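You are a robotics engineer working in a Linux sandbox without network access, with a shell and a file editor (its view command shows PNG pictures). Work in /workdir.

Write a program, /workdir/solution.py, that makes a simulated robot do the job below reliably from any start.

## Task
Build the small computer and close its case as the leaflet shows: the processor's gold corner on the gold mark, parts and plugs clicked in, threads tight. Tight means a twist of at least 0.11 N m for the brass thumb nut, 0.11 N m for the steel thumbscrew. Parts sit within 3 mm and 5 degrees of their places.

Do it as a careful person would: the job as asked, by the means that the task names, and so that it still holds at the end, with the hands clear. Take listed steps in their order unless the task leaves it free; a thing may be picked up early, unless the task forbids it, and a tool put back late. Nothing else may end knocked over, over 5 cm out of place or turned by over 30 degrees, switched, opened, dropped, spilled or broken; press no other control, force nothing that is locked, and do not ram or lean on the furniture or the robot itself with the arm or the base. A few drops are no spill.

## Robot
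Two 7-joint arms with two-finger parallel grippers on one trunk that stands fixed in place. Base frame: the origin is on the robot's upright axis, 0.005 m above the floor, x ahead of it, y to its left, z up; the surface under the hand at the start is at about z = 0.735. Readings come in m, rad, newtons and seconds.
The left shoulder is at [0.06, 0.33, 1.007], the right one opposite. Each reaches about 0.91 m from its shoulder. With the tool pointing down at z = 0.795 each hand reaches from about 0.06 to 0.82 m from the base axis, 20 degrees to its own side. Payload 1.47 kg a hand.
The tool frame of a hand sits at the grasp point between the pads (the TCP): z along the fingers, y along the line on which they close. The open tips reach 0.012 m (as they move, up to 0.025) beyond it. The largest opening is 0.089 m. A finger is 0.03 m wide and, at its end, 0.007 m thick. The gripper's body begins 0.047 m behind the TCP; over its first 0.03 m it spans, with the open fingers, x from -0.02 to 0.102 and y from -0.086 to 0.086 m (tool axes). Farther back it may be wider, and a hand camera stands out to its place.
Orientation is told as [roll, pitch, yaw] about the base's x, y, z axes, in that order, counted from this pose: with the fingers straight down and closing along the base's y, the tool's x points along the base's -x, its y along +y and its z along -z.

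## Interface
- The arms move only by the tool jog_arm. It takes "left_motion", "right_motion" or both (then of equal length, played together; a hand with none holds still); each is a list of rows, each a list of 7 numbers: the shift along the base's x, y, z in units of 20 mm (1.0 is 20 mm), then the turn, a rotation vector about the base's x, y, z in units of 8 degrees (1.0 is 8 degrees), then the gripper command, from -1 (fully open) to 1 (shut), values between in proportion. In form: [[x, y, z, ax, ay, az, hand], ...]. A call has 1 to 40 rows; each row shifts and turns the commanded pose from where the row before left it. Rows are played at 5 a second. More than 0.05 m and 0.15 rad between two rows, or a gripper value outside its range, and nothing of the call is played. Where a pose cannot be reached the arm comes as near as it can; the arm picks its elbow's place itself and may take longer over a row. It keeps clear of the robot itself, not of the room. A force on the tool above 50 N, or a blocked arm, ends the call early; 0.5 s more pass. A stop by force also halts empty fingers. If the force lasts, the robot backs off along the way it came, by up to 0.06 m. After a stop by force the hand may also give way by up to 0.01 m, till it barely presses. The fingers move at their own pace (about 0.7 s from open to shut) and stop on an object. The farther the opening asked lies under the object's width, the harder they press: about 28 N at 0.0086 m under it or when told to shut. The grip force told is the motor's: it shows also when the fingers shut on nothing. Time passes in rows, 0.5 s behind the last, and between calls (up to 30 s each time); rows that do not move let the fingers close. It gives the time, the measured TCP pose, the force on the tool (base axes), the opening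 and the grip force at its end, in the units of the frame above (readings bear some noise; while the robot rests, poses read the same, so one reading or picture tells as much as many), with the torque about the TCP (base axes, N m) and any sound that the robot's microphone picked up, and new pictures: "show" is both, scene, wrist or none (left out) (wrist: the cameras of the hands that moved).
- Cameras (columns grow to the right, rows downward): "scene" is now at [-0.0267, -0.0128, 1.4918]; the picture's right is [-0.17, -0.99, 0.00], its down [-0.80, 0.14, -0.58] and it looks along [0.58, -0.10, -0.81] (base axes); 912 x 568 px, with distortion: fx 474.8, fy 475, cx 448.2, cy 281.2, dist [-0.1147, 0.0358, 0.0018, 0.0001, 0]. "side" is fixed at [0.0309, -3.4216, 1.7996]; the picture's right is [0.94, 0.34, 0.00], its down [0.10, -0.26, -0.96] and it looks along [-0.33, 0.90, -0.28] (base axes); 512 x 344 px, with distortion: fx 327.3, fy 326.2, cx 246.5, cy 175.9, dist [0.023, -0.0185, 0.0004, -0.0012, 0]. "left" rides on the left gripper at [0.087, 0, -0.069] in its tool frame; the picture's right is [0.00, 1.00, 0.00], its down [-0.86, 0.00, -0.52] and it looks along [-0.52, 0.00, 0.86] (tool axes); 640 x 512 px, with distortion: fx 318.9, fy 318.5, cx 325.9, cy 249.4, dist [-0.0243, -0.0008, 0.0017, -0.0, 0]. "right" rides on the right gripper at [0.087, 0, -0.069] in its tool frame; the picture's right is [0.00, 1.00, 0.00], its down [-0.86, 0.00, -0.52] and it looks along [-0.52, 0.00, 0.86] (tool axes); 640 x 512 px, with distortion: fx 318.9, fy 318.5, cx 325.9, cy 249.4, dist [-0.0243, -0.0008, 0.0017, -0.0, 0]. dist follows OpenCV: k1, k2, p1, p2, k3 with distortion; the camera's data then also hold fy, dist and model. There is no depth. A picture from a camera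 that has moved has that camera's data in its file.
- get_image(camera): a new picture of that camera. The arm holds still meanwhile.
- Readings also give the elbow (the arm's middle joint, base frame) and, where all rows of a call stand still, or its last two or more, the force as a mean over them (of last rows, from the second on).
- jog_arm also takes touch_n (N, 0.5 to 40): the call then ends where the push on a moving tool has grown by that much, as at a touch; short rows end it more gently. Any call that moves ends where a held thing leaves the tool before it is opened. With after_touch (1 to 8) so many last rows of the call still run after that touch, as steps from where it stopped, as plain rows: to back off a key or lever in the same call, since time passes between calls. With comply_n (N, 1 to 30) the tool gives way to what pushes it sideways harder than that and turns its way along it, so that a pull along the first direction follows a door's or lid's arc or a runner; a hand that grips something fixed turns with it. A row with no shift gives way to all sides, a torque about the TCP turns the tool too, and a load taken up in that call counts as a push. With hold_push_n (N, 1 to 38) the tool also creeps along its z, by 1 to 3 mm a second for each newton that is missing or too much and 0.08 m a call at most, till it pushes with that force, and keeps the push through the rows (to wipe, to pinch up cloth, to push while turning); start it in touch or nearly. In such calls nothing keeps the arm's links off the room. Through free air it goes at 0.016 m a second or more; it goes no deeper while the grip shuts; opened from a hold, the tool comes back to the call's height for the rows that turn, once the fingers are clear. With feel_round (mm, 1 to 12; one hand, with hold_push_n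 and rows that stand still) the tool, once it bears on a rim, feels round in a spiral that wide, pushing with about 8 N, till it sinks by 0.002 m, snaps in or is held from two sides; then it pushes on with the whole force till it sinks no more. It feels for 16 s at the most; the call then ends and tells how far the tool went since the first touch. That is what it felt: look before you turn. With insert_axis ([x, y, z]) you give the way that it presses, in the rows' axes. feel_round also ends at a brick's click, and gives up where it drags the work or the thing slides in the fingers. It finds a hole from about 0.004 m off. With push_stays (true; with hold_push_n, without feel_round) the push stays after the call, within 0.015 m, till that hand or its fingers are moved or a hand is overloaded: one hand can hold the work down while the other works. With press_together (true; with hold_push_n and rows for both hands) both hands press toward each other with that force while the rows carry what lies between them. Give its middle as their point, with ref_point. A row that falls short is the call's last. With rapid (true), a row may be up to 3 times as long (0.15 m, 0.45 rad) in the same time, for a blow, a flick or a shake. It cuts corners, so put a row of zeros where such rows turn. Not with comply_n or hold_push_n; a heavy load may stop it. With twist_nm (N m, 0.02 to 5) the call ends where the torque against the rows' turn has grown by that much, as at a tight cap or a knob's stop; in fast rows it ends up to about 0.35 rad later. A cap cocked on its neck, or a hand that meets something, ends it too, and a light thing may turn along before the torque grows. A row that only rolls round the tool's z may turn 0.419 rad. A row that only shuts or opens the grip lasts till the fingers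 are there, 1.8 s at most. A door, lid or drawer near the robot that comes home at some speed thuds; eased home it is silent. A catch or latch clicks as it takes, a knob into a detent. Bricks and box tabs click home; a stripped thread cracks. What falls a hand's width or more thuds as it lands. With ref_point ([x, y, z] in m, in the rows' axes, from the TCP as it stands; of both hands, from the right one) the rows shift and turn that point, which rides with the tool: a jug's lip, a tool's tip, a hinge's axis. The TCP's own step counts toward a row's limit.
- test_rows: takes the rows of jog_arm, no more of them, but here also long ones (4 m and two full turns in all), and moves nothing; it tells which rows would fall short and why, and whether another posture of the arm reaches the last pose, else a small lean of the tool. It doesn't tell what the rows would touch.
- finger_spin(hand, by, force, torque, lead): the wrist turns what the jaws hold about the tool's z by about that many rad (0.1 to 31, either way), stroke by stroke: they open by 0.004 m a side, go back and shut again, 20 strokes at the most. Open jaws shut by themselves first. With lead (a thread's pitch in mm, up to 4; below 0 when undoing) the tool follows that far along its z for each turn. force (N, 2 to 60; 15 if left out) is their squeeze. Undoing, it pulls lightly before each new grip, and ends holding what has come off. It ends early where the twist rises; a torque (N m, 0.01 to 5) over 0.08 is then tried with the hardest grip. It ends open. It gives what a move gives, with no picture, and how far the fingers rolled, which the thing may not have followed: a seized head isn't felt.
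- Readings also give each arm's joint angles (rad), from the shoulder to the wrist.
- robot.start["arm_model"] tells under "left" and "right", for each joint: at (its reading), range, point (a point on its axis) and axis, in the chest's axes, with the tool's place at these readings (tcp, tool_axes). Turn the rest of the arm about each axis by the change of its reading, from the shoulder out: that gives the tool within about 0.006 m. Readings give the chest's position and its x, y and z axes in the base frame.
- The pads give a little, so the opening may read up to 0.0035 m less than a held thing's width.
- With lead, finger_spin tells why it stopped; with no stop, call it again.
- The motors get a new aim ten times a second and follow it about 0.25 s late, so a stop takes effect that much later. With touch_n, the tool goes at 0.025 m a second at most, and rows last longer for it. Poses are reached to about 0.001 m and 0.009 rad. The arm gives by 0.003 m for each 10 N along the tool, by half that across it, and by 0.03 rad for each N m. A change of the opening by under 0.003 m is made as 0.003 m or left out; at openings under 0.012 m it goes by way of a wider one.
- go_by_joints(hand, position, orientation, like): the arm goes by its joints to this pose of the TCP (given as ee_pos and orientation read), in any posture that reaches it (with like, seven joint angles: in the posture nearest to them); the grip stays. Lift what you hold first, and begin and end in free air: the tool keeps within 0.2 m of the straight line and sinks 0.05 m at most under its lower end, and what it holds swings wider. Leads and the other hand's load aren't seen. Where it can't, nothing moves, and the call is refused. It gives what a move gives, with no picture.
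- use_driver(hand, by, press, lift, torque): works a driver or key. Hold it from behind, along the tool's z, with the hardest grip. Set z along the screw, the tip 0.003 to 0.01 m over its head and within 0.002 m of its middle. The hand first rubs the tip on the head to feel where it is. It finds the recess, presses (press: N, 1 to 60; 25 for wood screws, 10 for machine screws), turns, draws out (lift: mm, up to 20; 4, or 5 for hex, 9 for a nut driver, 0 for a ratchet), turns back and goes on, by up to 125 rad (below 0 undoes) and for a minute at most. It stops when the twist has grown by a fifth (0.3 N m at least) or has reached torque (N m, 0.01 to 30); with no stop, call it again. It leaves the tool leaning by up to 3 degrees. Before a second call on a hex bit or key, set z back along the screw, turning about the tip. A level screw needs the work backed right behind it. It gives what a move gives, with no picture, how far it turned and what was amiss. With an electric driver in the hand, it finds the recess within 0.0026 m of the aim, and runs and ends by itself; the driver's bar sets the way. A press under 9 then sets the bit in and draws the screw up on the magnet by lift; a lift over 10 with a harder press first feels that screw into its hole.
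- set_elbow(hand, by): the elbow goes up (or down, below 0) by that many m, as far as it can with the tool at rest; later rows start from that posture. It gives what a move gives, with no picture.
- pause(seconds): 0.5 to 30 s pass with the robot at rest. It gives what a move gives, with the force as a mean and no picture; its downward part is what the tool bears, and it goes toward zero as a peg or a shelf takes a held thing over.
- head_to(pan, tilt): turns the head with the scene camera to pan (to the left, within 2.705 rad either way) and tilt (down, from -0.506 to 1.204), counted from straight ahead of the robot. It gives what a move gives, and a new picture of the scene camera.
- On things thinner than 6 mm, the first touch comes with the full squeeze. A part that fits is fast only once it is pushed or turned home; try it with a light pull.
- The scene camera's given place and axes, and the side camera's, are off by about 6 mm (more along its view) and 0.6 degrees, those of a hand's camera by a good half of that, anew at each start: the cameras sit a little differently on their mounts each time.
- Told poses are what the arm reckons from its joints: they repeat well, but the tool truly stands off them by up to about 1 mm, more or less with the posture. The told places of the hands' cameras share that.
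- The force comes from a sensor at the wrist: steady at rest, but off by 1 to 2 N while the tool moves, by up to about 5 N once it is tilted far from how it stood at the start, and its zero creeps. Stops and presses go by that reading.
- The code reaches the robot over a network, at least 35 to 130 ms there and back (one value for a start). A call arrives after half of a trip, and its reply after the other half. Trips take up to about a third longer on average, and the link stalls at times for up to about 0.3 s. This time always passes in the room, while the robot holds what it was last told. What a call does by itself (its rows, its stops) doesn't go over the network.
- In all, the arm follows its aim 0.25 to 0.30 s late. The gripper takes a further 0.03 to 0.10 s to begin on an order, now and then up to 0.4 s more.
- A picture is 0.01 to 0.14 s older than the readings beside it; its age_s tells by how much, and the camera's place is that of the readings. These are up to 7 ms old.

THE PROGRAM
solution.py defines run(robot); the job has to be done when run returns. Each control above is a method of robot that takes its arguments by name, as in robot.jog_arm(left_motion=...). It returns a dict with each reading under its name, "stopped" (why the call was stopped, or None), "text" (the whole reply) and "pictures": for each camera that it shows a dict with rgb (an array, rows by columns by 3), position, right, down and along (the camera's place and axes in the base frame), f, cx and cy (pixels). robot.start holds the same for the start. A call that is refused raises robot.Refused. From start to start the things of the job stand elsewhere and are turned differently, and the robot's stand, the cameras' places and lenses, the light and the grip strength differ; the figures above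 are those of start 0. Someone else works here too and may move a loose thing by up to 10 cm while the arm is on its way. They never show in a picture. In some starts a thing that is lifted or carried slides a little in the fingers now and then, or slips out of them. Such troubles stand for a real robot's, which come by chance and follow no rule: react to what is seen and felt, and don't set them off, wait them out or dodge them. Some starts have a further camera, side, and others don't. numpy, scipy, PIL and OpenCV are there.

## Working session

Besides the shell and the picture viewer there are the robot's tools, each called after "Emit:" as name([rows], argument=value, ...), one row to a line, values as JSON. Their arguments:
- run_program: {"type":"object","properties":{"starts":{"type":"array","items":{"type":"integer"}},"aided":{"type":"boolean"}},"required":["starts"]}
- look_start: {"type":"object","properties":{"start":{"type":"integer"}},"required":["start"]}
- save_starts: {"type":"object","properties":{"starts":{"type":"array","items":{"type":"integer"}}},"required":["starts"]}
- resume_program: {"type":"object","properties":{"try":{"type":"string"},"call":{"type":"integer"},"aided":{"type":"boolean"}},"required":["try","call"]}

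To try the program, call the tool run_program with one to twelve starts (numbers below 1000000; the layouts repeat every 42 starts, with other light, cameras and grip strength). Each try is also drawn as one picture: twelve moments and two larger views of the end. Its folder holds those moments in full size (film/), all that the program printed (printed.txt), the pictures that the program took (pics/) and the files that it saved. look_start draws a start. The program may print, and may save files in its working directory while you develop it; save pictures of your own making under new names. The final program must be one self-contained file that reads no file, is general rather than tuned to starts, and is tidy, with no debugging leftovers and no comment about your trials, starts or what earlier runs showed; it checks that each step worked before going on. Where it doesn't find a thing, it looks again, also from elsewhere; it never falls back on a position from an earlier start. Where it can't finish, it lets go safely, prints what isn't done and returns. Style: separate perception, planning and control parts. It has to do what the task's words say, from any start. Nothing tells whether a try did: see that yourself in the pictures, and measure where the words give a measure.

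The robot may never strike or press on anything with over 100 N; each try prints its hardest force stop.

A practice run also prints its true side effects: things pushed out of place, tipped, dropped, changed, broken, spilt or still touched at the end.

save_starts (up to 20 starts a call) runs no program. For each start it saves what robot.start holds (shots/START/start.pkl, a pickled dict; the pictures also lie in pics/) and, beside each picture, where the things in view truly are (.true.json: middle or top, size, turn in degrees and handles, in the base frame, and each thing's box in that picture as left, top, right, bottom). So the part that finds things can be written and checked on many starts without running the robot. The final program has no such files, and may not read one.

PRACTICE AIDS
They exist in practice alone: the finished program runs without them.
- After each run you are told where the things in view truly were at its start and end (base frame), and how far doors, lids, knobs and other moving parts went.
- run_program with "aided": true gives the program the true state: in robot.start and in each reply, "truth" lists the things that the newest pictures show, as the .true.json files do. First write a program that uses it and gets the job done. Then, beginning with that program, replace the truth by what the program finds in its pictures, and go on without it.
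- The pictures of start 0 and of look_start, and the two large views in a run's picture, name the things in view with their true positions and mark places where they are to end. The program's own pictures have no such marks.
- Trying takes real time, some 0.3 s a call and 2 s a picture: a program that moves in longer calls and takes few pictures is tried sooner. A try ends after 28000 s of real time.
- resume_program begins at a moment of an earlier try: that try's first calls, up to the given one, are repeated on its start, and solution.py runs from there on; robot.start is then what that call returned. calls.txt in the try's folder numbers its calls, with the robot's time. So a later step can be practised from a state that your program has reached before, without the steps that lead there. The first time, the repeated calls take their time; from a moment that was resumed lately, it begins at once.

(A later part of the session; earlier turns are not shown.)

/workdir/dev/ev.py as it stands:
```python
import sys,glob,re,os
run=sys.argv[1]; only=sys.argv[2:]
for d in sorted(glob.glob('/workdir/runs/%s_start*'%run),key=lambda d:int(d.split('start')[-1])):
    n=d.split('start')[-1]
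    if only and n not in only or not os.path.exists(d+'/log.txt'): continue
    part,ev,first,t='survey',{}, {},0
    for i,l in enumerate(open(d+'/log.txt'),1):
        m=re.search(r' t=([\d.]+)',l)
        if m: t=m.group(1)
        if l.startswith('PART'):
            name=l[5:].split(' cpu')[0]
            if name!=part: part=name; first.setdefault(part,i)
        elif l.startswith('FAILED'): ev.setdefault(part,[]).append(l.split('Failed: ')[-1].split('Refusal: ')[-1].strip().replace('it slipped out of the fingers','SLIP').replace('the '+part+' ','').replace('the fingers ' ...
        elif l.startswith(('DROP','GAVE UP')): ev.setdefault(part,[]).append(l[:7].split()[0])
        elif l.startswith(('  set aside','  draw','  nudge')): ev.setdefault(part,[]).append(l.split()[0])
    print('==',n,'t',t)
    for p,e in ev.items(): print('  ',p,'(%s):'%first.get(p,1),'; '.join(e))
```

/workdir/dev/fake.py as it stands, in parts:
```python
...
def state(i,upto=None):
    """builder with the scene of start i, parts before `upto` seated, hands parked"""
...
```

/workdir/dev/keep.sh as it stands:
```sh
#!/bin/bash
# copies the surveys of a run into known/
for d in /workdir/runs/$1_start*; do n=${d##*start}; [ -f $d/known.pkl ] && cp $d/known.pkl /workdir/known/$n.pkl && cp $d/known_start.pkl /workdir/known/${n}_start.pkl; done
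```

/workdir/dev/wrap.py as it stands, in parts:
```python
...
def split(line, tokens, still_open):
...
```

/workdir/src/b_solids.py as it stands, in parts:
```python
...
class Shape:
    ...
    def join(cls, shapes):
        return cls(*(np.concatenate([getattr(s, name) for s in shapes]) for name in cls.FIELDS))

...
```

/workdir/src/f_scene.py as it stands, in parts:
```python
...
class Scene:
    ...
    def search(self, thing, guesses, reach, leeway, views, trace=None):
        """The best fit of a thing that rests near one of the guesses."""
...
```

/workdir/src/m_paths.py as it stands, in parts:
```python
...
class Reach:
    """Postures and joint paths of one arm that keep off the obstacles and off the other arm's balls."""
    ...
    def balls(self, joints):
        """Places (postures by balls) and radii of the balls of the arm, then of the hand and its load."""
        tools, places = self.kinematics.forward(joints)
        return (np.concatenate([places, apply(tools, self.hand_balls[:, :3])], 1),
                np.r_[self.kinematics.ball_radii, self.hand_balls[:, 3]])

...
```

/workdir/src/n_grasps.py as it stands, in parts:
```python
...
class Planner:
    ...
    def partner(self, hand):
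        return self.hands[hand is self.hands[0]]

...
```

```bash
cd /workdir && dev/keep.sh 035 >/dev/null 2>&1; python3 dev/ev.py 035 | cut -c1-260
```

```text
== 134 t 2711.1
   heat sink (612): is held otherwise than it seemed@647
   network card (930): FAILED <run_path>.Blocked: the lef@952; FAILED <run_path>.Blocked: the lef@959; FAILED <run_path>.Blocked: the lef@966; set
== 135 t 2634.8
   hood (1386): set
== 136 t 2642.3
   heat sink (607): missed it@634
   power plug (1121): FAILED <run_path>.Blocked: the lef@1143; FAILED <run_path>.Blocked: the lef@1149
== 137 t 2605.6
   case fan (932): SLIP@953
   middle disk (1276): SLIP@1298
== 138 t 2672.2
   rear thumb nut (182): SLIP@201
   hood (1384): set
== 139 t 2730.3
   processor (94): FAILED Refused: it found no way th@127; FAILED Refused: it found no way th@179
   heat sink (726): SLIP@746
   left thumbscrew (1559): did not take its thread@1616
== 140 t 2841.0
   right memory module (732): did not go into its seat@830
   network card (969): did not click in@1033
   hood (1488): set
   left thumbscrew (1542): missed it@1574
== 141 t 2652.7
== 142 t 2908.6
   network card (898): SLIP@915
   power plug (1126): SLIP@1159; have no room to take the power plu@1180; did not click in@1290; FAILED <run_path>.Blocked: the lef@1296
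   left thumbscrew (1560): SLIP@1615
   right thumbscrew (1842): did not take its thread@1907
== 143 t 3297.8
   power plug (1120): SLIP@1131
   middle disk (1332): SLIP@1352; did not go into its seat@1445; did not go into its seat@1518; did not go into its seat@1612; set; was not found@1678
   hood (1819): did not go into its seat@1862
   left thumbscrew (1888): did not take its thread@1947
   right thumbscrew (2102): SLIP@2136
== 144 t 3128.4
   front thumb nut (366): SLIP@383; SLIP@432
   network card (968): SLIP@990; nudge; have no room to take the network c@1024; nudge; FAILED <run_path>.Blocked: the rig@1051; did not click in@1125; did not click in@1171; did not click in@1219; set
   hood (1713): set
== 145 t 361.8
   rear thumb nut (192): FAILED Refused: it found no way th@250; is caught@292; FAILED Refused: it found no way th@301; FAILED Refused: it found no way th@344; FAILED Refused: it found no way th@387; FAILED Refused: it found no way th@430; FAILED Refused: it f
```

```bash
cd /workdir && grep -n "PART rear thumb" runs/035_start145/log.txt | head -3; awk '/PART rear thumb/{f=1} f' runs/035_start145/log.txt | head -90 | cut -c1-250
```

```text
192:PART rear thumb nut cpu 74
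287:PART rear thumb nut cpu 83
293:PART rear thumb nut cpu 83
PART rear thumb nut cpu 74
  pick left 5 cost 3.68 width 8.0 open 25.9 [200.   15.2 757.9 180.   -7.3  30.2]
      #129 t=262.8 R jog  p [435.2  -8.3 851.8] err [ 0.1 -0.  -0.3] F [-0.4  0.3  0. ] w 69.5  
      #130 t=265.6 R go_  p [ 400.6 -429.  1129.6] err [ 0.6  1.  -0.4] F [-0.1  0.1 -0.1] w 69.5   q [-0.21 -0.4  -0.06  1.96 -0.02  1.57 -0.26]
      #131 t=267.5 L go_  p [ 221.2 -204.6 1082.1] err [-0.9  0.1 -0.2] F [-0.2  0.6 -0.2] w 0.0   q [ 0.69 -0.01  0.65  1.85 -0.21  0.95  0.56]
      #133 t=269.2 L go_  p [ 339.1  -95.8 1082.4] err [0.9 0.9 0.1] F [-0.1  0.4  0.4] w 0.0  {'UNLIKE': [-0.23, -0.01, 0.21, 0.0, 0.02, -0.01, -0.01]} q [ 0.57 -0.06  0.56  1.85 -0.35  1.18  1.24]
      #135 t=270.8 L go_  p [ 338.    56.5 1082.1] err [-0.2  0.2 -0.2] F [-0.2  0.1 -0.1] w 0.0   q [ 0.76 -0.52  0.15  2.29 -0.26  1.12  0.99]
      #137 t=273.3 L go_  p [ 352.7  -45.8 1310.3] err [0.5 0.7 0.3] F [-0.1  0.6 -0.3] w 0.0   q [ 1.11 -0.59  0.02  2.32  1.19 -0.15 -0.35]
      #138 t=275.8 L go_  p [ 203.1  204.9 1081.9] err [-0.1  0.1 -0.4] F [ 0.1  0.2 -0.1] w 0.0   q [ 1.38 -0.67 -0.05  2.33  2.71 -1.4  -1.74]
    anchor 0.69 1259 [-0.07  0.25 -1.49  0.07  0.06  0.07] 0.70 1407 [-0.01  1.05 -0.92  0.18 -0.03  0.05] 0.69 1553 [-0.06  0.25 -0.43  0.   -0.04  0.02] 0.73 849 [ 0.18  0.04 -0.52 -0.16 -0.01  0.02]
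      #140 t=277.5 L jog  p [ 203.2  204.6 1082. ] err [-0.  -0.2 -0.3] F [ 0.   0.5 -0.2] w 26.0  
      #141 t=280.4 L go_  p [ 344.4  -73.  1131.2] err [ 0.3 -0.  -0.8] F [0.2 0.4 0. ] w 26.0   q [ 1.17 -0.39  0.1   2.5   1.24 -0.38  0.11]
      #142 t=283.2 L go_  p [193.9  12.4 812.2] err [-0.   0.7 -0.3] F [-0.3  0.2  0.2] w 26.0   q [ 1.03 -0.11  0.2   2.67 -0.18  0.61  1.9 ]
    follow rear thumb nut near 0.72 far 0.73 c 0.65 n 171 moved [ 0.46 -0.16 -0.03  0.01 -0.02  0.4 ]
      #144 t=284.8 L jog {'touch_n': 8} p [196.6  13.2 792.4] err [ 0.   0.5 -0.2] F [-0.4  0.7 -0.3] w 26.0  
      #145 t=287.4 L jog {'touch_n': 6} p [200.3  15.6 757.4] err [-0.1  0.6 -0.5] F [-0.3  0.8  0.1] w 26.0  
      #146 t=288.6 L jog  p [200.3  15.8 757.3] err [-0.1  0.8 -0.6] F [-0.3  0.8  0.1] w 8.3  
      #147 t=290.6 L jog {'touch_n': 14} p [199.7  15.4 787.5] err [-0.7  0.4 -0.4] F [ 0.1  0.3 -0.8] w 8.3  
    follow rear thumb nut near 0.75 far 0.75 c 0.45 n 220 moved [ 0.19 -0.05  0.4   0.01  0.65 -0.01]
  hand over 1 cost 3.49 + 0.73 [394.  157.5 848.9 135.5 -35.1 -60.5] [ 404.3  109.5  863.4 -126.6  -12.2   39.1]
      #149 t=292.6 L jog  p [199.7  15.3 807.3] err [-0.7  0.3 -0.6] F [-0.4  0.5 -0.5] w 8.3  
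      #150 t=294.6 L go_  p [261.9  66.7 835.7] err [ 0.3 -0.1  0. ] F [-0.5  0.8 -0.3] w 8.3   q [ 0.78 -0.1   0.13  2.54  0.04  0.9   1.01]
      #151 t=296.5 L go_  p [292.1 103.2 881.3] err [0.4 0.1 0.4] F [-0.2  0.1 -0.6] w 8.3   q [ 0.44 -0.11  0.16  2.41  0.29  1.2   0.11]
      #152 t=298.3 L go_  p [333.7 123.  861.1] err [ 0.3 -0.1 -0.4] F [-0.1  0.4 -0.7] w 8.3  {'UNLIKE': [0.18, -0.0, -0.18, -0.0, 0.01, 0.0, -0.01]} q [ 0.33  0.07 -0.01  2.35  0.56  1.25 -0.85]
      #153 t=300.2 L go_  p [394.1 157.5 849.2] err [ 0.1 -0.   0.3] F [ 0.3  0.8 -0.4] w 8.3   q [-0.12  0.24  0.15  2.29  0.81  1.29 -1.78]
      #154 t=302.2 R jog  p [ 400.1 -430.3 1129.8] err [ 0.1 -0.3 -0.2] F [-0.3  0.2  0.1] w 35.5  
      #155 t=304.1 R go_  p [449.9  33.2 927.3] err [-0.1  0.8 -0.3] F [-2.2 -2.7  0.3] w 35.5   q [ 0.25  0.35  0.17  1.91  0.95  1.24 -0.88]
      #156 t=305.4 R jog  p [419.1  84.8 883.9] err [ 0.1 -0.2 -0.2] F [-2.  -2.7  0.5] w 35.5  
    follow rear thumb nut near 0.72 far 0.72 c 0.41 n 316 moved [-0.17 -0.36 -0.52  0.07  0.45  0.24]
    follow rear thumb nut near 0.71 far 0.72 c 0.50 n 98 moved [-0.04  0.25  0.4  -0.05 -0.02  0.01]
      #159 t=306.5 R jog {'touch_n': 8} p [419.3  86.2 884.2] err [ 0.1  0.  -0.2] F [-2.  -2.4  0.4] w 35.5  
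      #160 t=309.1 R jog {'touch_n': 6} p [405.1 110.5 863.5] err [ 0.3 -0.1 -0.3] F [-1.9 -2.7  0.3] w 35.5  
      #161 t=310.3 R jog  p [405.1 110.5 863.6] err [ 0.3 -0.1 -0.2] F [-2.1 -2.9  0.7] w 18.0  
      #162 t=311.4 L jog  p [394.  157.5 848.9] err [-0. -0.  0.] F [-0.4  0.4  0.1] w 19.6  
      #163 t=312.8 L jog  p [438.4 235.4 912.6] err [-0.5  0.6 -0.4] F [ 0.1  0.2 -0.4] w 19.6  
  seat cost 0.74 open 35.9 [478.9  -8.2 824.3 180.    0.   90. ]
      #164 t=315.9 L go_  p [ 400.3  339.9 1130.3] err [ 0.3 -0.1  0.3] F [-0.1  0.6  0.1] w 19.6   q [-0.12 -0.44  0.07  2.    0.03  1.58 -0.06]
      #165 t=317.6 R go_  p [416.5  49.9 943.5] err [-0.2 -0.1  0.8] F [-1.3 -1.5  0.2] w 18.0   q [ 0.26  0.27  0.39  1.85  0.43  1.16 -0.84]
      #166 t=319.1 R go_  p [479.1  -8.2 893.4] err [ 0.2 -0.1  0.2] F [-0.3  0.3 -0.5] w 18.0   q [ 0.23  0.29  0.46  1.92 -0.15  0.96 -0.81]
      #167 t=321.9 R jog {'touch_n': 8} p [478.6  -8.4 842.9] err [-0.3 -0.2 -0.3] F [-0.2  0.2 -0.3] w 18.0  
      #168 t=322.9 L jog  p [ 400.5  339.7 1130. ] err [ 0.5 -0.3  0. ] F [ 0.   0.5 -0.2] w 0.0  
      #169 t=325.4 L go_  p [ 354.2  281.2 1038.5] err [-0.1 -0.1 -0.2] F [-0.3  0.7 -0.1] w 0.0   q [ 0.68 -0.52 -0.09  2.37 -0.53  1.55 -0.15]
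      #170 t=328.5 L go_  p [198.8  15.3 807.8] err [-0.6  0.3  0.4] F [-0.1  0.4  0.1] w 0.0   q [ 0.98 -0.09  0.23  2.67 -0.18  0.59  1.9 ]
      #171 t=334.2 L go_  p [345.6 -61.5 879.4] err [ 0.1 -0.6  0. ] F [-0.3  0.5 -0.3] w 0.0   q [ 1.42  0.38 -0.09  2.05 -1.    1.29 -2.47]
  watch 
    anchor 0.58 1572 [ 0.09  0.15  0.3   0.03 -0.11  0.05] 0.68 1741 [-0.03  0.05 -0.52  0.03  0.02 -0.02]
    follow rear thumb nut near 0.61 far 0.61 c 0.26 n 162 moved [-0.3   0.07  0.28  0.1   0.45 -0.  ]
  over seat [ 0.1   0.17 18.34  0.32 -0.68  0.07]
      #174 t=336.2 R jog  p [478.5  -7.7 837.8] err [-0.3  0.   0.3] F [-0.1  0.2 -0.4] w 18.0  
      #175 t=338.5 R jog {'touch_n': 3} p [478.8  -8.1 829.2] err [-0.  -0.4  8. ] F [-0.3  0.   0.2] w 18.0 stopped in row 8 (right hand): TOUCH 
  down? [-0.33 -0.06  4.65 -0.08 -0.05 -0.05]
  FELT rear thumb nut [-0.33 -0.06  4.65 -0.08 -0.05 -0.05]
REFUSED left go_by_joints [ 1.42  0.37 -0.09  2.05 -1.    1.29 -2.47] {'hand': array('left', dtype='<U4'), 'position': array([ 0.27, -0.1 ,  0.93]), 'orientation': array([-0.8 , -0.73,  1.48]), 'like': array([ 0.58,  0.75,  1.22,  1.85, -1.33,  2.02,
      #176 t=341.3 L go_  p [290.9 -78.9 861.6] err [ 0.3  0.  -0. ] F [0.3 0.5 0.2] w 0.0   q [ 1.01  0.56  0.55  1.95 -1.16  1.65 -1.19]
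REFUSED left go_by_joints [ 1.01  0.56  0.55  1.95 -1.16  1.65 -1.19] {'hand': array('left', dtype='<U4'), 'position': array([ 0.27, -0.1 ,  0.93]), 'orientation': array([-0.8 , -0.73,  1.48]), 'like': array([ 0.58,  0.75,  1.22,  1.85, -1.33,  2.02,
REFUSED left go_by_joints [ 1.01  0.56  0.55  1.95 -1.16  1.65 -1.19] {'hand': array('left', dtype='<U4'), 'position': array([ 0.27, -0.09,  0.88]), 'orientation': array([ 0.04, -1.09,  0.43]), 'like': array([ 0.8 ,  0.66,  0.89,  1.9 , -1.24,  1.83,
REFUSED left go_by_joints [ 1.01  0.56  0.55  1.95 -1.16  1.65 -1.19] {'hand': array('left', dtype='<U4'), 'position': array([ 0.28, -0.09,  0.87]), 'orientation': array([ 0.59, -1.  , -0.19]), 'like': array([ 0.9 ,  0.61,  0.72,  1.92, -1.2 ,  1.74,
REFUSED left go_by_joints [ 1.01  0.56  0.55  1.95 -1.16  1.65 -1.19] {'hand': array('left', dtype='<U4'), 'position': array([ 0.28, -0.08,  0.86]), 'orientation': array([ 0.76, -0.9 , -0.4 ]), 'like': array([ 0.96,  0.58,  0.64,  1.94, -1.18,  1.69,
FAILED Refused: it found no way there; nothing moved

The above exception was the direct cause of the following exception:

<run_path>.Refusal: the robot refused a move: it found no way there; nothing moved

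During handling of the above exception, another exception occurred:

Refused: it found no way there; nothing moved

The above exception was the direct cause of the following exception:

<run_path>.Refusal: the robot refused a move: it found no way there; nothing moved

During handling of the above exception, another exception occurred:

Refused: it found no way there; nothing moved

The above exception was the direct cause of the following exception:

<run_path>.Refusal: the robot refused a move: it found no way there; nothing moved

During handling of the above exception, another exception occurred:

Refused: it found no way there; nothing moved

The above exception was the direct cause of the following exception:

<run_path>.Refusal: the robot refused a move: it found no way there; nothing moved

During handling of the above exception, another exception occurred:
```

```bash
cd /workdir && sed -n 287,303p runs/035_start145/log.txt | cut -c1-200; grep -m2 REFUSED runs/035_start145/log.txt | cut -c200-; grep -A1 -m2 REFUSED runs/035_start145/log.txt | tail -1 | cut -c1-100; tail -40 runs/035_start145/log.txt | grep -v "^$\|above exc\|Refus" | cut -c1-200; echo; grep -n -B4 -A1 "REFUSED" runs/035_start139/log.txt | sed "s/{'hand': array('[a-z]*', dtype='<U.'), //; s/array//g" | cut -c1-330 | head -24
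```

```text
PART rear thumb nut cpu 83
      #177 t=342.8 R jog {'touch_n': 14} p [480.1  -5.9 834.5] err [ 1.3  2.2 -4.7] F [-0.2  1.1  5.9] w 18.0 stopped in row 2 (right hand): TOUCH 
      #178 t=343.8 R jog  p [480.   -6.  834.5] err [1.2 2.1 5.3] F [-0.1  2.3 12.4] w 18.0  
      #179 t=345.2 R jog  p [479.9  -6.2 834.6] err [1.1 1.9 5.4] F [ 0.   0.3 -0.1] w 26.9  
      #180 t=348.3 R jog {'touch_n': 7} p [477.1 -10.1 879.1] err [-1.4 -2.5 -5.1] F [-0.1  0.2  0. ] w 26.9  
FAILED <run_path>.Failed: the rear thumb nut is caught
PART rear thumb nut cpu 83
      #181 t=349.1 R jog  p [476.9 -10.4 889.5] err [-1.7 -2.8 -4.7] F [ 0.   0.2 -0.1] w 26.9  
REFUSED right go_by_joints [ 0.24  0.29  0.46  1.93 -0.17  0.96 -0.79] {'hand': array('right', dtype='<U5'), 'position': array([ 0.4 , -0.43,  1.13]), 'orientation': array([0.  , 0.  , 3.14]), 'like':
REFUSED right go_by_joints [ 0.24  0.29  0.46  1.93 -0.17  0.96 -0.79] {'hand': array('right', dtype='<U5'), 'position': array([ 0.51, -0.25,  1.02]), 'orientation': array([ 0.07, -0.07, -2.37]), 'lik
REFUSED right go_by_joints [ 0.24  0.29  0.46  1.93 -0.17  0.96 -0.79] {'hand': array('right', dtype='<U5'), 'position': array([ 0.52, -0.13,  0.95]), 'orientation': array([ 0.04, -0.07, -1.97]), 'lik
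REFUSED right go_by_joints [ 0.24  0.29  0.46  1.93 -0.17  0.96 -0.79] {'hand': array('right', dtype='<U5'), 'position': array([ 0.5 , -0.07,  0.92]), 'orientation': array([ 0.02, -0.05, -1.77]), 'lik
      #182 t=350.2 R go_  p [490.3 -41.3 904.7] err [-0.3 -0.1 -0.4] F [ 0.   0.5 -0.1] w 26.9   q [ 0.2   0.25  0.43  1.94 -0.15  0.99 -0.76]
REFUSED right go_by_joints [ 0.2   0.25  0.43  1.94 -0.15  0.99 -0.76] {'hand': array('right', dtype='<U5'), 'position': array([ 0.5 , -0.07,  0.92]), 'orientation': array([ 0.02, -0.05, -1.77]), 'lik
FAILED Refused: it found no way there; nothing moved

The above exception was the direct cause of the following exception:
': array([ 0.58,  0.75,  1.22,  1.85, -1.33,  2.02,  0.1 ])} [1.424, 0.374, -0.094, 2.046, -1.005, 1.293, -2.471] [0.262, 0.4, 0.426, 1.977, -0.236, 0.81, -0.75]
': array([ 0.58,  0.75,  1.22,  1.85, -1.33,  2.02,  0.1 ])} [1.012, 0.559, 0.552, 1.948, -1.162, 1.649, -1.189] [0.262, 0.4, 0.426, 1.977, -0.236, 0.81, -0.75]
REFUSED left go_by_joints [ 1.01  0.56  0.55  1.95 -1.16  1.65 -1.19] {'hand': array('left', dtype='
      #183 t=357.2 L go_  p [337.9  53.6 901.1] err [ 0.6  0.3 -0.1] F [ 0.2  0.2 -0.1] w 0.0   q [ 0.85  0.08  0.47  2.44 -1.13  1.36 -0.11]
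      #184 t=358.6 L go_  p [ 372.9  296.8 1036.6] err [-0.5  0.1 -0. ] F [0.  0.5 0. ] w 0.0   q [ 0.49 -0.4   0.09  2.33 -0.62  1.57 -0.23]
      #185 t=360.1 L go_  p [ 400.4  340.4 1129.8] err [ 0.4  0.4 -0.2] F [-0.1  0.4 -0.2] w 0.0   q [-0.   -0.44 -0.02  2.   -0.01  1.58 -0.02]
      #186 t=361.8 R go_  p [ 399.4 -430.1 1130.2] err [-0.6 -0.1  0.2] F [-0.2  0.4  0.2] w 26.9   q [-0.24 -0.4  -0.04  1.96 -0.01  1.57 -0.27]

116-      #76 t=163.0 R go_  p [509.1 112.7 855.8] err [-0.   0.5 -0.4] F [-0.4  0.2  0. ] w 37.6   q [ 0.71  0.65  0.09  1.44 -0.06  1.04  0.59]
117-      #77 t=165.8 R jog {'touch_n': 8} p [509.4 112.4 806.2] err [ 0.3  0.2 -0. ] F [0.  0.2 0. ] w 37.6  
118-      #78 t=169.8 L go_  p [ 289.6  286.1 1046.6] err [ 0.4  0.  -0.4] F [ 0.7  0.9 -0.8] w 0.0   q [ 0.07 -0.87  0.55  2.55 -0.29  1.51 -1.54]
119-      #79 t=171.9 L go_  p [384.3 190.  936.9] err [ 0.1 -0.2 -0.6] F [ 2.2 -0.7  0.5] w 0.0   q [ 0.84 -0.45  0.08  2.81 -1.25  1.05 -2.65]
120:REFUSED left go_by_joints [ 0.84 -0.45  0.08  2.81 -1.25  1.05 -2.65] 'position': ([0.44, 0.08, 0.86]), 'orientation': ([ 0.  , -0.  ,  0.22]), 'like': ([ 0.39,  0.11,  0.2 ,  2.25, -0.03,  0.78, -2.31])} [0.838, -0.45, 0.079, 2.812, -1.255, 1.049, -2.648] [0.712, 0.716, 0.086, 1.492, -0.072, 0.93, 0.604]
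121-      #80 t=173.6 L go_  p [387.7 150.7 883.8] err [ 0.3 -0.7 -0.2] F [0.7 0.2 0.2] w 0.0   q [ 0.62 -0.17  0.13  2.53 -0.65  0.92 -2.48]
122:REFUSED left go_by_joints [ 0.62 -0.17  0.13  2.53 -0.65  0.92 -2.48] 'position': ([0.44, 0.08, 0.86]), 'orientation': ([ 0.  , -0.  ,  0.22]), 'like': ([ 0.39,  0.11,  0.2 ,  2.25, -0.03,  0.78, -2.31])} [0.623, -0.169, 0.129, 2.531, -0.646, 0.915, -2.478] [0.712, 0.716, 0.086, 1.494, -0.072, 0.929, 0.604]
123:REFUSED left go_by_joints [ 0.62 -0.17  0.13  2.53 -0.65  0.92 -2.48] 'position': ([0.41, 0.11, 0.87]), 'orientation': ([ 0.24, -0.09, -0.17]), 'like': ([ 0.51, -0.03,  0.16,  2.39, -0.34,  0.85, -2.4 ])} [0.623, -0.169, 0.129, 2.531, -0.646, 0.915, -2.478] [0.712, 0.716, 0.086, 1.494, -0.072, 0.929, 0.604]
124-      #81 t=174.7 L go_  p [394.9 133.5 874.1] err [ 0.4 -0.1 -0.2] F [ 0.1  0.2 -0.2] w 0.0   q [ 0.61 -0.09  0.1   2.46 -0.5   0.89 -2.43]
125:REFUSED left go_by_joints [ 0.61 -0.09  0.1   2.46 -0.5   0.89 -2.43] 'position': ([0.41, 0.11, 0.87]), 'orientation': ([ 0.24, -0.09, -0.17]), 'like': ([ 0.51, -0.03,  0.16,  2.39, -0.34,  0.85, -2.4 ])} [0.611, -0.094, 0.101, 2.456, -0.501, 0.888, -2.428] [0.712, 0.716, 0.086, 1.492, -0.072, 0.93, 0.604]
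126:REFUSED left go_by_joints [ 0.61 -0.09  0.1   2.46 -0.5   0.89 -2.43] 'position': ([0.4 , 0.12, 0.87]), 'orientation': ([ 0.31, -0.1 , -0.26]), 'like': ([ 0.56, -0.06,  0.13,  2.42, -0.42,  0.87, -2.41])} [0.611, -0.094, 0.101, 2.456, -0.501, 0.888, -2.428] [0.712, 0.716, 0.086, 1.492, -0.072, 0.93, 0.604]
127-FAILED Refused: it found no way there; nothing moved
--
170-      #86 t=183.8 R go_  p [509.4 112.2 856.3] err [0.3 0.  0.1] F [-0.2  0.  -0.1] w 37.6   q [ 0.71  0.65  0.09  1.45 -0.07  1.04  0.6 ]
171-      #87 t=186.5 R jog {'touch_n': 8} p [509.5 112.5 806.2] err [ 0.4  0.3 -0. ] F [-0.1  0.4  0. ] w 37.6  
172-      #88 t=192.0 L go_  p [402.2 273.4 914.6] err [ 0.2 -0.4 -0.1] F [0.  0.4 0. ] w 0.0   q [ 0.49 -0.43 -0.13  2.66 -0.57  0.89 -2.75]
173-      #89 t=193.9 L go_  p [395.6 134.8 875.5] err [0.1 1.2 0.9] F [0.3 0.3 0.2] w 0.0   q [ 0.63 -0.1   0.08  2.46 -0.5   0.89 -2.43]
174:REFUSED left go_by_joints [ 0.63 -0.1   0.08  2.46 -0.5   0.89 -2.43] 'position': ([0.44, 0.08, 0.86]), 'orientation': ([ 0.  , -0.  ,  0.22]), 'like': ([ 0.39,  0.11,  0.2 ,  2.25, -0.03,  0.78, -2.31])} [0.628, -0.099, 0.082, 2.457, -0.504, 0.888, -2.431] [0.712, 0.719, 0.087, 1.487, -0.073, 0.935, 0.604]
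175:REFUSED left go_by_joints [ 0.63 -0.1   0.08  2.46 -0.5   0.89 -2.43] 'position': ([0.41, 0.11, 0.86]), 'orientation': ([ 0.18, -0.08, -0.07]), 'like': ([ 0.51,  0.  ,  0.14,  2.35, -0.27,  0.84, -2.37])} [0.628, -0.099, 0.082, 2.457, -0.504, 0.888, -2.431] [0.712, 0.719, 0.087, 1.487, -0.073, 0.935, 0.604]
176:REFUSED left go_by_joints [ 0.63 -0.1   0.08  2.46 -0.5   0.89 -2.43] 'position': ([0.4 , 0.12, 0.87]), 'orientation': ([ 0.28, -0.1 , -0.22]), 'like': ([ 0.57, -0.05,  0.11,  2.41, -0.39,  0.86, -2.4 ])} [0.628, -0.099, 0.082, 2.457, -0.504, 0.888, -2.431] [0.712, 0.719, 0.087, 1.487, -0.073, 0.935, 0.604]
177:REFUSED left go_by_joints [ 0.63 -0.1   0.08  2.46 -0.5   0.89 -2.43] 'position': ([0.4 , 0.13, 0.87]), 'orientation': ([ 0.33, -0.1 , -0.29]), 'like': ([ 0.6 , -0.07,  0.1 ,  2.43, -0.45,  0.88, -2.42])} [0.628, -0.099, 0.082, 2.457, -0.504, 0.888, -2.431] [0.712, 0.719, 0.087, 1.487, -0.073, 0.935, 0.604]
178:REFUSED left go_by_joints [ 0.63 -0.1   0.08  2.46 -0.5   0.89 -2.43] 'position': ([0.4 , 0.13, 0.87]), 'orientation': ([ 0.36, -0.1 , -0.33]), 'like': ([ 0.61, -0.09,  0.09,  2.44, -0.47,  0.88, -2.42])} [0.628, -0.099, 0.082, 2.457, -0.504, 0.888, -2.431] [0.712, 0.719, 0.087, 1.487, -0.073, 0.935, 0.604]
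179-FAILED Refused: it found no way there; nothing moved
```

View /workdir/runs/035_start145/film.png

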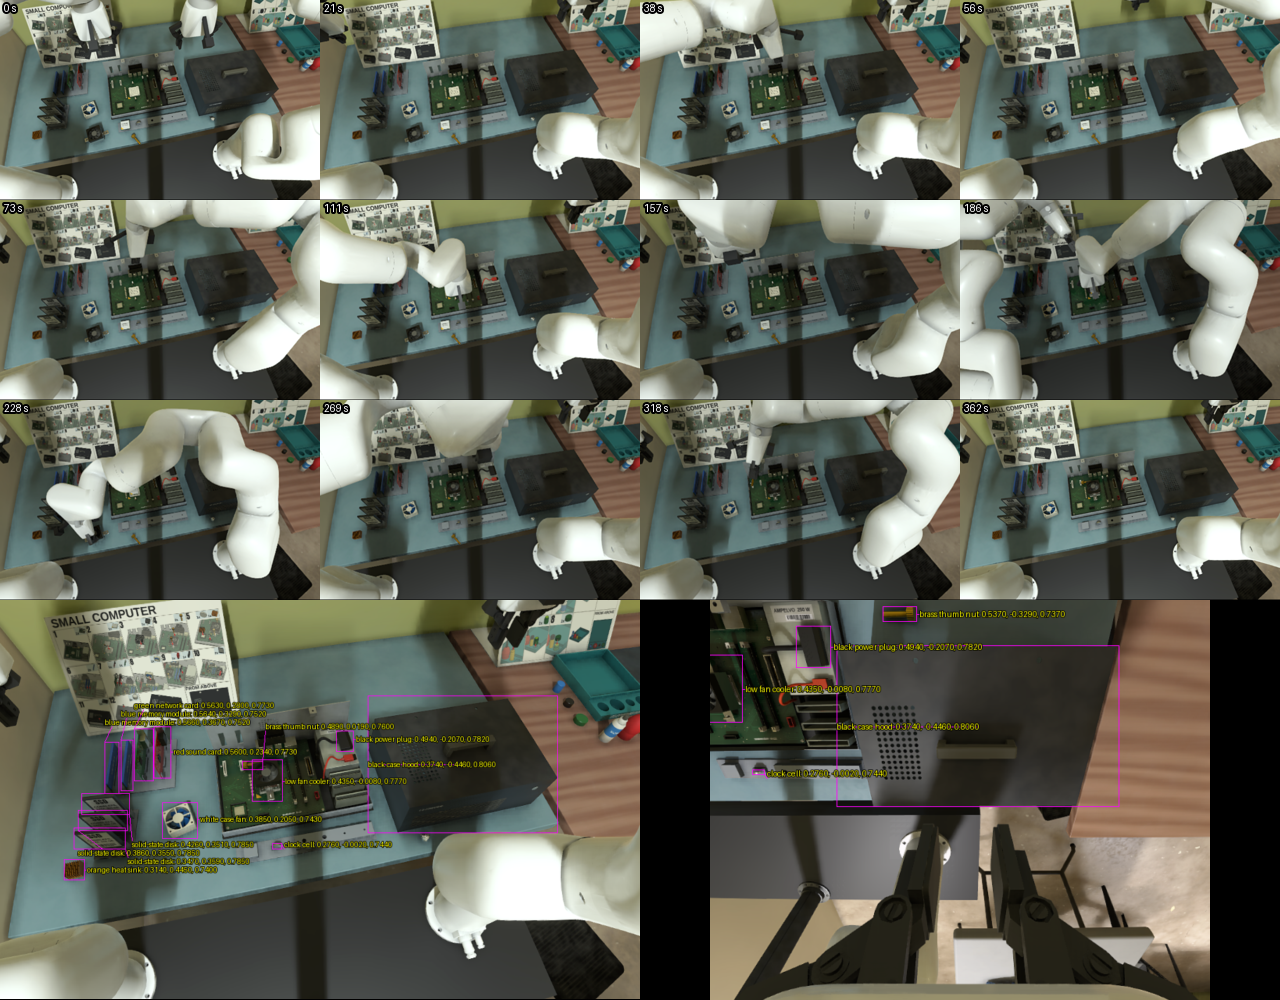

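```bash
cd /workdir && cat > dev/t_refused.py <<'P'
exec(open('/workdir/dev/lab.py').read()); exec(open('/workdir/dev/fake.py').read())
import re
log=lambda *a:None
B,S,P,p=state(145); H={h.side:h for h in B.hands}
def arr(s): return np.array([float(x) for x in re.split(r'[ ,]+',s.strip())])
for f in sorted(glob.glob('/workdir/runs/0[23]*/log.txt')):
    L=open(f).read().split('\n'); seen=set()
    for i,l in enumerate(L):
        if l.startswith('REFUSED') and 'go_by' in l:
            m=re.search(r"'like': array\(\[(.*?)\]\)\} \[(.*?)\] \[(.*?)\]",l)
            if not m: continue
            side=l.split()[1]; q,ql,qr=map(arr,m.groups()); own,oth=(ql,qr) if side=='left' else (qr,ql)
            if np.abs(q-own).max()>0.2 or not L[i+1].startswith('FAILED'): continue
            key=tuple((q*5).round())
            if key in seen: continue
            seen.add(key)
            h=H[side]; o=P.partner(h); out=[]
            for qq in (own,q):
                a,ra=Reach(h.kinematics,None).balls(qq); b,rb=Reach(o.kinematics,None).balls(oth)
                D=cdist(a[0],b[0])-ra[:,None]-rb; k=np.dstack(np.unravel_index(np.argsort(D.ravel())[:3],D.shape))[0]
                out.append(' '.join('%d-%d:%.0f'%(x,y,D[x,y]*1e3) for x,y in k))
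            print(f.split('/')[3],i,side,' | '.join(out))
P
OMP_NUM_THREADS=1 python3 dev/t_refused.py
```

```text
020_start20 532 left 7-4:332 13-4:342 12-4:343 | 7-4:332 12-4:345 13-4:346
020_start24 267 left 13-4:322 12-4:339 0-4:349 | 13-4:327 12-4:341 7-4:351
020_start26 853 right 16-2:392 8-2:396 1-2:407 | 16-2:394 8-2:399 1-2:411
020_start26 907 right 16-2:474 15-2:497 20-2:506 | 16-2:472 15-2:497 20-2:506
020_start26 951 right 16-2:472 15-2:496 8-2:502 | 16-2:473 15-2:497 20-2:506
020_start30 65 right 9-19:87 9-18:89 8-20:93 | 9-19:88 8-19:91 9-18:92
020_start31 680 right 11-8:50 8-10:58 8-20:59 | 11-8:51 8-10:58 8-20:59
033_start112 1100 right 15-18:94 14-18:94 14-17:100 | 14-18:98 15-18:99 15-19:105
033_start132 2018 left 6-4:70 9-3:73 1-4:89 | 9-3:63 6-4:70 6-3:91
033_start132 2064 left 9-3:65 6-4:102 1-4:104 | 9-3:51 1-3:91 8-3:93
035_start139 125 left 9-7:-55 10-6:-25 9-11:-21 | 9-7:-68 10-6:-36 9-11:-29
035_start139 177 left 9-7:-55 10-6:-26 9-11:-21 | 9-7:-60 10-6:-32 9-11:-25
035_start145 248 left 6-3:66 7-4:81 17-16:84 | 6-3:62 7-4:79 1-3:91
035_start145 299 right 3-6:78 2-9:101 4-7:102 | 3-6:81 2-9:102 4-7:106
```

```bash
cd /workdir && sed -n 968,1062p runs/035_start144/log.txt | sed 's/ q \[.*//' | cut -c1-230
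```

```text
PART network card cpu 135
  pick left 1 cost 0.11 width 1.6 open 19.5 [ 616.7  302.4  808.9 -180.     0.1   -7. ]
      #759 t=1370.5 L jog  p [606.7  23.  899.7] err [-1.1 -0.8 -0.3] F [ 0.8 -0.2  0.5] w 13.9  
      #760 t=1371.5 L jog  p [607.2  22.7 899.8] err [-0.6 -1.1 -0.2] F [ 0.6 -0.1  0.6] w 0.0  
      #761 t=1373.1 L go_  p [ 455.3 -115.4 1084.7] err [-0.2 -0.1  0.6] F [ 0.6 -0.3 -0.4] w 0.0  
      #763 t=1374.7 L go_  p [ 591.5   33.8 1084.1] err [ 1.   0.6 -0. ] F [ 0.6 -0.4  0. ] w 0.0  
      #765 t=1376.7 L go_  p [ 589.8  184.9 1084.3] err [-0.7 -1.3  0.2] F [ 0.5 -0.2  0.1] w 0.0  {'UNLIKE': [-0.15, 0.0, 0.15, 0.0, 0.01, 0.0, -0.01]}
      #767 t=1379.0 L go_  p [ 455.9  333.6 1083.7] err [ 0.4 -1.1 -0.4] F [ 0.5 -0.3  0. ] w 0.0  
    anchor 0.58 1249 [-0.79 -0.28  0.2   0.01  0.04 -0.15] 0.61 1065 [-0.78 -0.31  0.26  0.08  0.12 -0.06] 0.61 1014 [-0.38  0.24  0.1  -0.01  0.09 -0.05] 0.68 453 [-0.22 -0.12 -0.35  0.07  0.05  0.02]
      #769 t=1381.3 L jog  p [ 455.6  334.9 1084. ] err [ 0.1  0.2 -0.1] F [ 0.7  0.  -0.1] w 20.1  
      #770 t=1383.4 L go_  p [617.3 302.3 863.3] err [ 0.6 -0.1 -0.6] F [0.6 0.3 0.6] w 20.1  
    follow card holder near 0.33 far 0.39 c 0.47 n 249 moved [-2.65 -0.18  0.    0.    0.    0.48]
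    follow network card near 0.55 far 0.48 c 0.49 n 131 moved [ 2.46 -0.22 -0.03  0.01  0.01 -0.19]
      #772 t=1385.0 L jog {'touch_n': 8} p [616.3 302.4 843.8] err [-0.4  0.4 -0.1] F [ 0.8 -0.1  0.8] w 20.1  
      #773 t=1387.6 L jog {'touch_n': 6} p [616.7 302.4 808.2] err [ 0.1  0.4 -0.7] F [ 0.4 -0.1  0.9] w 20.1  
      #774 t=1388.8 L jog  p [616.7 302.6 808.2] err [ 0.1  0.6 -0.7] F [0.4 0.5 1.1] w 1.5  
      #775 t=1390.8 L jog {'touch_n': 14} p [616.8 302.5 838.8] err [ 0.2  0.5 -0.1] F [0.6 0.1 0.4] w 1.5  
  seat cost 0.10 open 19.5 [ 614.1   62.7  819.6 -180.     0.    -8.6]
      #776 t=1391.6 L jog  p [616.4 302.5 858.7] err [-0.2  0.5 -0.2] F [0.3 0.1 0.3] w 1.5  
      #777 t=1393.7 L go_  p [622.4 146.4 952.1] err [ 0.   1.5 -0.3] F [0.6 0.1 0.2] w 1.5  
      #778 t=1394.6 L go_  p [605.4  67.3 954.7] err [ 1.1  3.1 -1.2] F [1.2 0.7 0.6] w 1.5  
      #779 t=1398.5 L jog {'touch_n': 8} p [604.1  65.7 869.7] err [-0.2  1.5 33.8] F [0.8 0.1 0.8] w 0.0 stopped in row 3 (left hand): the held thing left the tool 
FAILED <run_path>.Failed: it slipped out of the fingers
PART network card cpu 137
      #780 t=1400.1 L jog  p [603.9  64.6 889.5] err [-0.2 -1.1 -0.2] F [0.5 0.3 0.7] w 0.0  
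      #781 t=1401.7 L go_  p [ 454.9 -115.6 1085.1] err [ 0.4  0.3 -0.1] F [0.8 0.  0. ] w 0.0  
      #783 t=1403.9 L go_  p [ 590.9   32.5 1084.2] err [ 0.2 -1.   0. ] F [ 0.7  0.  -0.2] w 0.0  
      #785 t=1405.3 L go_  p [ 589.3  185.3 1083.7] err [-0.  -0.3  0. ] F [ 0.7 -0.2 -0.3] w 0.0  
      #787 t=1407.5 L go_  p [ 456.5  333.9 1083.2] err [ 0.6 -0.5 -0.3] F [0.7 0.  0.2] w 0.0  
    anchor 0.56 1228 [-1.75 -1.57 -0.55 -0.03  0.02 -0.3 ] 0.59 1074 [-0.66  0.05  0.05  0.07  0.2  -0.02] 0.61 991 [-0.73 -0.1  -0.29  0.01  0.07 -0.06] 0.67 444 [ 0.06 -0.31 -0.29  0.05  0.06  0.01]
  trace [([624, 40], 0.42)]
      #789 t=1413.0 L go_  p [539.1 -26.2 979.7] err [0.6 1.1 0.9] F [ 0.8 -0.1 -0.1] w 0.0  
      #791 t=1414.5 L go_  p [538.5 110.7 979.1] err [-0.   0.1  0.3] F [ 0.7 -0.2  0. ] w 0.0  
      #793 t=1416.0 L go_  p [642.7  42.  980.1] err [0.8 0.3 1.3] F [1.  0.4 0. ] w 0.0  
  swept [([617, 315], 0.14)]
search card holder (0.22 s0.28 c0.51 p0.00 n739 [619. 316. 744.])
  swept [([617, 315], 0.14), ([626, 394], 0.08), ([678, 294], 0.07), ([505, 388], 0.07)]
search card holder (0.22 s0.28 c0.51 p0.00 n739 [619. 316. 744.])
  at home network card s0.13 c0.42 p-0.23 n505 [ 3.02 -1.21 -2.04  3.46  1.09  0.82]
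  swept [([599, 53], 0.21), ([623, 41], 0.17), ([604, 45], 0.14)]
search network card (0.41 s0.33 c0.65 p0.44 n462 [599.  53. 757.]) (0.22 s0.25 c0.30 p0.65 n623 [620.  43. 806.]) (0.17 s0.18 c0.37 p0.56 n567 [604.  43. 767.])
  swept [([609, 56], 0.22), ([623, 42], 0.22), ([616, 45], 0.22), ([608, 40], 0.19)]
search network card (0.56 s0.54 c0.55 p0.32 n275 [618.  51. 757.]) (0.55 s0.45 c0.62 p0.47 n376 [624.  42. 784.]) (0.41 s0.38 c0.58 p0.32 n383 [615.  51. 758.])
    settle network card 0.48 0.44 [-2.81 -0.04  0.19 -0.    0.28  0.06] [-4.53  0.22 -0.42 -3.53  5.94 -5.37]
      #795 t=1437.9 L go_  p [529.1 -17.2 979.2] err [1.1 0.7 0.4] F [ 0.5 -0.2 -0.3] w 0.0  
      #797 t=1440.0 L go_  p [527.9 120.  978.6] err [-0.1  0.1 -0.2] F [ 0.6  0.  -0.4] w 0.0  
      #799 t=1442.2 L go_  p [630.8  52.2 978.9] err [-0.6  1.2  0.1] F [ 0.8 -0.3 -0.2] w 0.0  
    follow case fan near 0.92 far 0.92 c 0.61 n 1114 moved [ 0.41  0.12 -0.1  -0.01  0.    0.04]
  nudge right [610.2  54.1 789.1 180.  -21.8 -30.8] [-17.18  10.23   0.  ]
      #801 t=1444.7 L go_  p [ 399.3  341.2 1129.2] err [-0.7  1.2 -0.8] F [ 0.5 -0.1  0.8] w 0.0  
      #802 t=1447.6 R go_  p [603.7  58.7 897.3] err [-0.1  0.8 -0.4] F [-0.1  0.   0.4] w 0.0  
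      #803 t=1452.0 R jog {'touch_n': 8} p [604.4  62.2 813.8] err [0.6 4.3 6.1] F [0.1 4.2 6.7] w 0.0  
      #804 t=1453.4 R jog {'touch_n': 2.5} p [605.3  63.6 810.3] err [-6.8 10.6 26.7] F [0.4 1.9 0.3] w 0.0 stopped in row 4 (right hand): TOUCH 
      #805 t=1455.0 R jog  p [604.8  63.9 808.3] err [1.5 4.5 7.8] F [0.4 5.1 7.5] w 0.0  
      #806 t=1456.7 R jog {'touch_n': 12} p [586.1  69.3 800.6] err [-0.  -0.4  0.1] F [-0.4  1.1  0.8] w 0.0  
      #807 t=1459.7 R jog {'touch_n': 7} p [568.2  80.1 851.7] err [-0.4 -0.2  0.2] F [-0.4  0.   0.3] w 0.0  
FAILED <run_path>.Failed: the fingers have no room to take the network card
PART network card cpu 160
      #808 t=1460.5 R jog  p [568.3  79.6 861.2] err [-0.3 -0.7 -0.3] F [-0.6  0.3  0.1] w 0.0  
      #809 t=1462.5 R go_  p [ 580.9 -241.9 1070.7] err [ 0.3 -0.5  0.7] F [-0.3 -0.3  0.4] w 0.0  
      #810 t=1464.4 R go_  p [ 400.  -430.5 1130.1] err [-0.  -0.5  0.1] F [-0.7  0.1  0.3] w 0.0  
      #811 t=1466.4 L go_  p [ 453.4 -115.6 1084.3] err [-1.1  0.3 -0.9] F [ 0.6 -0.4 -0.8] w 0.0  
      #813 t=1468.6 L go_  p [ 590.6   32.6 1085. ] err [-0.1 -0.9  0.8] F [0.9 0.1 0.1] w 0.0  
      #815 t=1469.9 L go_  p [ 588.8  185.1 1083.5] err [-0.5 -0.5 -0.2] F [ 0.8 -0.2  0.1] w 0.0  
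      #817 t=1472.2 L go_  p [ 456.   333.4 1083.6] err [ 0.1 -1.   0.1] F [ 0.8 -0.2  0. ] w 0.0  
    anchor 0.55 1182 [-0.52 -0.36  0.01 -0.01  0.04 -0.14] 0.60 1011 [-0.74 -0.11 -0.11 -0.    0.19 -0.02] 0.60 910 [-0.85  0.21  0.02 -0.02  0.06  0.01] 0.65 394 [-0.44 -0.05 -0.31  0.05  0.06  0.  ]
  trace [([621, 40], 0.44)]
      #819 t=1478.0 L go_  p [535.5 -26.4 979.4] err [-0.   0.9  0.6] F [ 1.  -0.1  0.1] w 0.0  
      #821 t=1479.4 L go_  p [535.8 111.5 978.9] err [0.3 0.9 0.1] F [ 0.8 -0.2  0.3] w 0.0  {'UNLIKE': [-0.24, 0.0, 0.23, 0.0, 0.02, -0.0, -0.02]}
      #823 t=1481.0 L go_  p [638.9  42.3 979.1] err [-0.   0.6  0.3] F [ 0.6 -0.4  0.2] w 0.0  
  swept [([617, 51], 0.19), ([605, 53], 0.14), ([602, 50], 0.13)]
search network card (0.44 s0.47 c0.60 p0.34 n411 [615.  51. 755.]) (0.25 s0.24 c0.44 p0.60 n255 [602.  50. 789.]) (0.22 s0.29 c0.31 p0.35 n584 [606.  55. 768.])
  swept [([599, 45], 0.23), ([599, 47], 0.21), ([606, 39], 0.17), ([613, 42], 0.17)]
search network card (0.29 s0.28 c0.44 p0.57 n426 [599.  44. 770.]) (0.29 s0.23 c0.61 p0.55 n445 [614.  41. 766.]) (0.29 s0.28 c0.44 p0.52 n743 [606.  55. 789.])
    settle network card 0.49 0.47 [ 1.55 -0.    0.06  0.    0.12  0.01] [-0.5   0.29  0.12  0.6   0.21 -0.84]
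      #825 t=1488.7 L go_  p [530.3 -17.8 979.2] err [0.9 0.7 0.4] F [ 0.9 -0.1  0.1] w 0.0  
      #827 t=1490.8 L go_  p [529.6 118.5 978.8] err [ 0.2 -0.9 -0. ] F [ 0.8 -0.3  0.2] w 0.0  
      #829 t=1492.2 L go_  p [632.5  49.4 978.3] err [-0.3 -1.  -0.5] F [ 0.6 -0.2 -0.3] w 0.0  
    follow case fan near 0.86 far 0.86 c 0.62 n 1108 moved [ 0.28 -0.07 -0.37 -0.    0.   -0.05]
  nudge right [607.8  51.8 786.1 147.    0.   81.5] [-44.5    6.66   0.  ]
      #831 t=1495.4 L go_  p [ 400.2  340.2 1129.8] err [ 0.2  0.2 -0.2] F [0.9 0.  1. ] w 0.0  
      #832 t=1497.4 R go_  p [596.5  53.4 891.5] err [-0.6  0.  -1.3] F [-0.4  0.6  0. ] w 0.0  
      #833 t=1500.7 R jog {'touch_n': 8} p [597.7  54.2 838.8] err [ 0.6  0.8 36. ] F [-0.9  0.1  2.3] w 0.0 stopped in row 3 (right hand): TOUCH 
FAILED <run_path>.Blocked: the right hand was stopped on its way
PART network card cpu 170
      #834 t=1501.8 R jog  p [597.6  52.6 888. ] err [-0.1 -1.6 -0.8] F [-0.6  0.6  0.2] w 0.0  
      #835 t=1503.7 R go_  p [ 400.  -430.2 1130.2] err [-0.  -0.2  0.2] F [-0.6  0.2  0.1] w 0.0  
      #836 t=1505.7 L go_  p [ 454.6 -117.  1085.1] err [ 0.1 -1.1 -0.1] F [1. 0. 0.] w 0.0  
      #838 t=1507.9 L go_  p [ 590.7   32.8 1083.5] err [ 0.  -0.7 -0.7] F [ 0.6 -0.3  0.1] w 0.0  
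      #840 t=1509.2 L go_  p [ 588.9  185.5 1083.5] err [-0.4 -0.1 -0.2] F [ 0.7 -0.2 -0.1] w 0.0  
      #842 t=1510.7 L go_  p [ 455.4  333.9 1083.4] err [-0.5 -0.5 -0.1] F [ 0.8 -0.1  0. ] w 0.0  
    anchor 0.56 1173 [-0.72 -0.14  0.01 -0.02  0.01 -0.29] 0.61 1015 [-0.6  -0.29 -0.3  -0.01  0.18 -0.08] 0.61 893 [-0.89 -0.09 -0.59  0.01  0.11 -0.02] 0.69 387 [-0.82 -0.02 -1.15  0.04  0.08  0.04]
  trace [([621, 40], 0.44)]
      #844 t=1516.4 L go_  p [535.9 -26.4 978.7] err [ 0.4  0.9 -0.1] F [ 0.8 -0.2 -0.1] w 0.0  
      #846 t=1518.4 L go_  p [535.3 108.9 979. ] err [-0.2 -1.7  0.2] F [ 0.9 -0.2  0.4] w 0.0  {'UNLIKE': [-0.22, 0.01, 0.22, -0.0, 0.02, 0.0, -0.01]}
```

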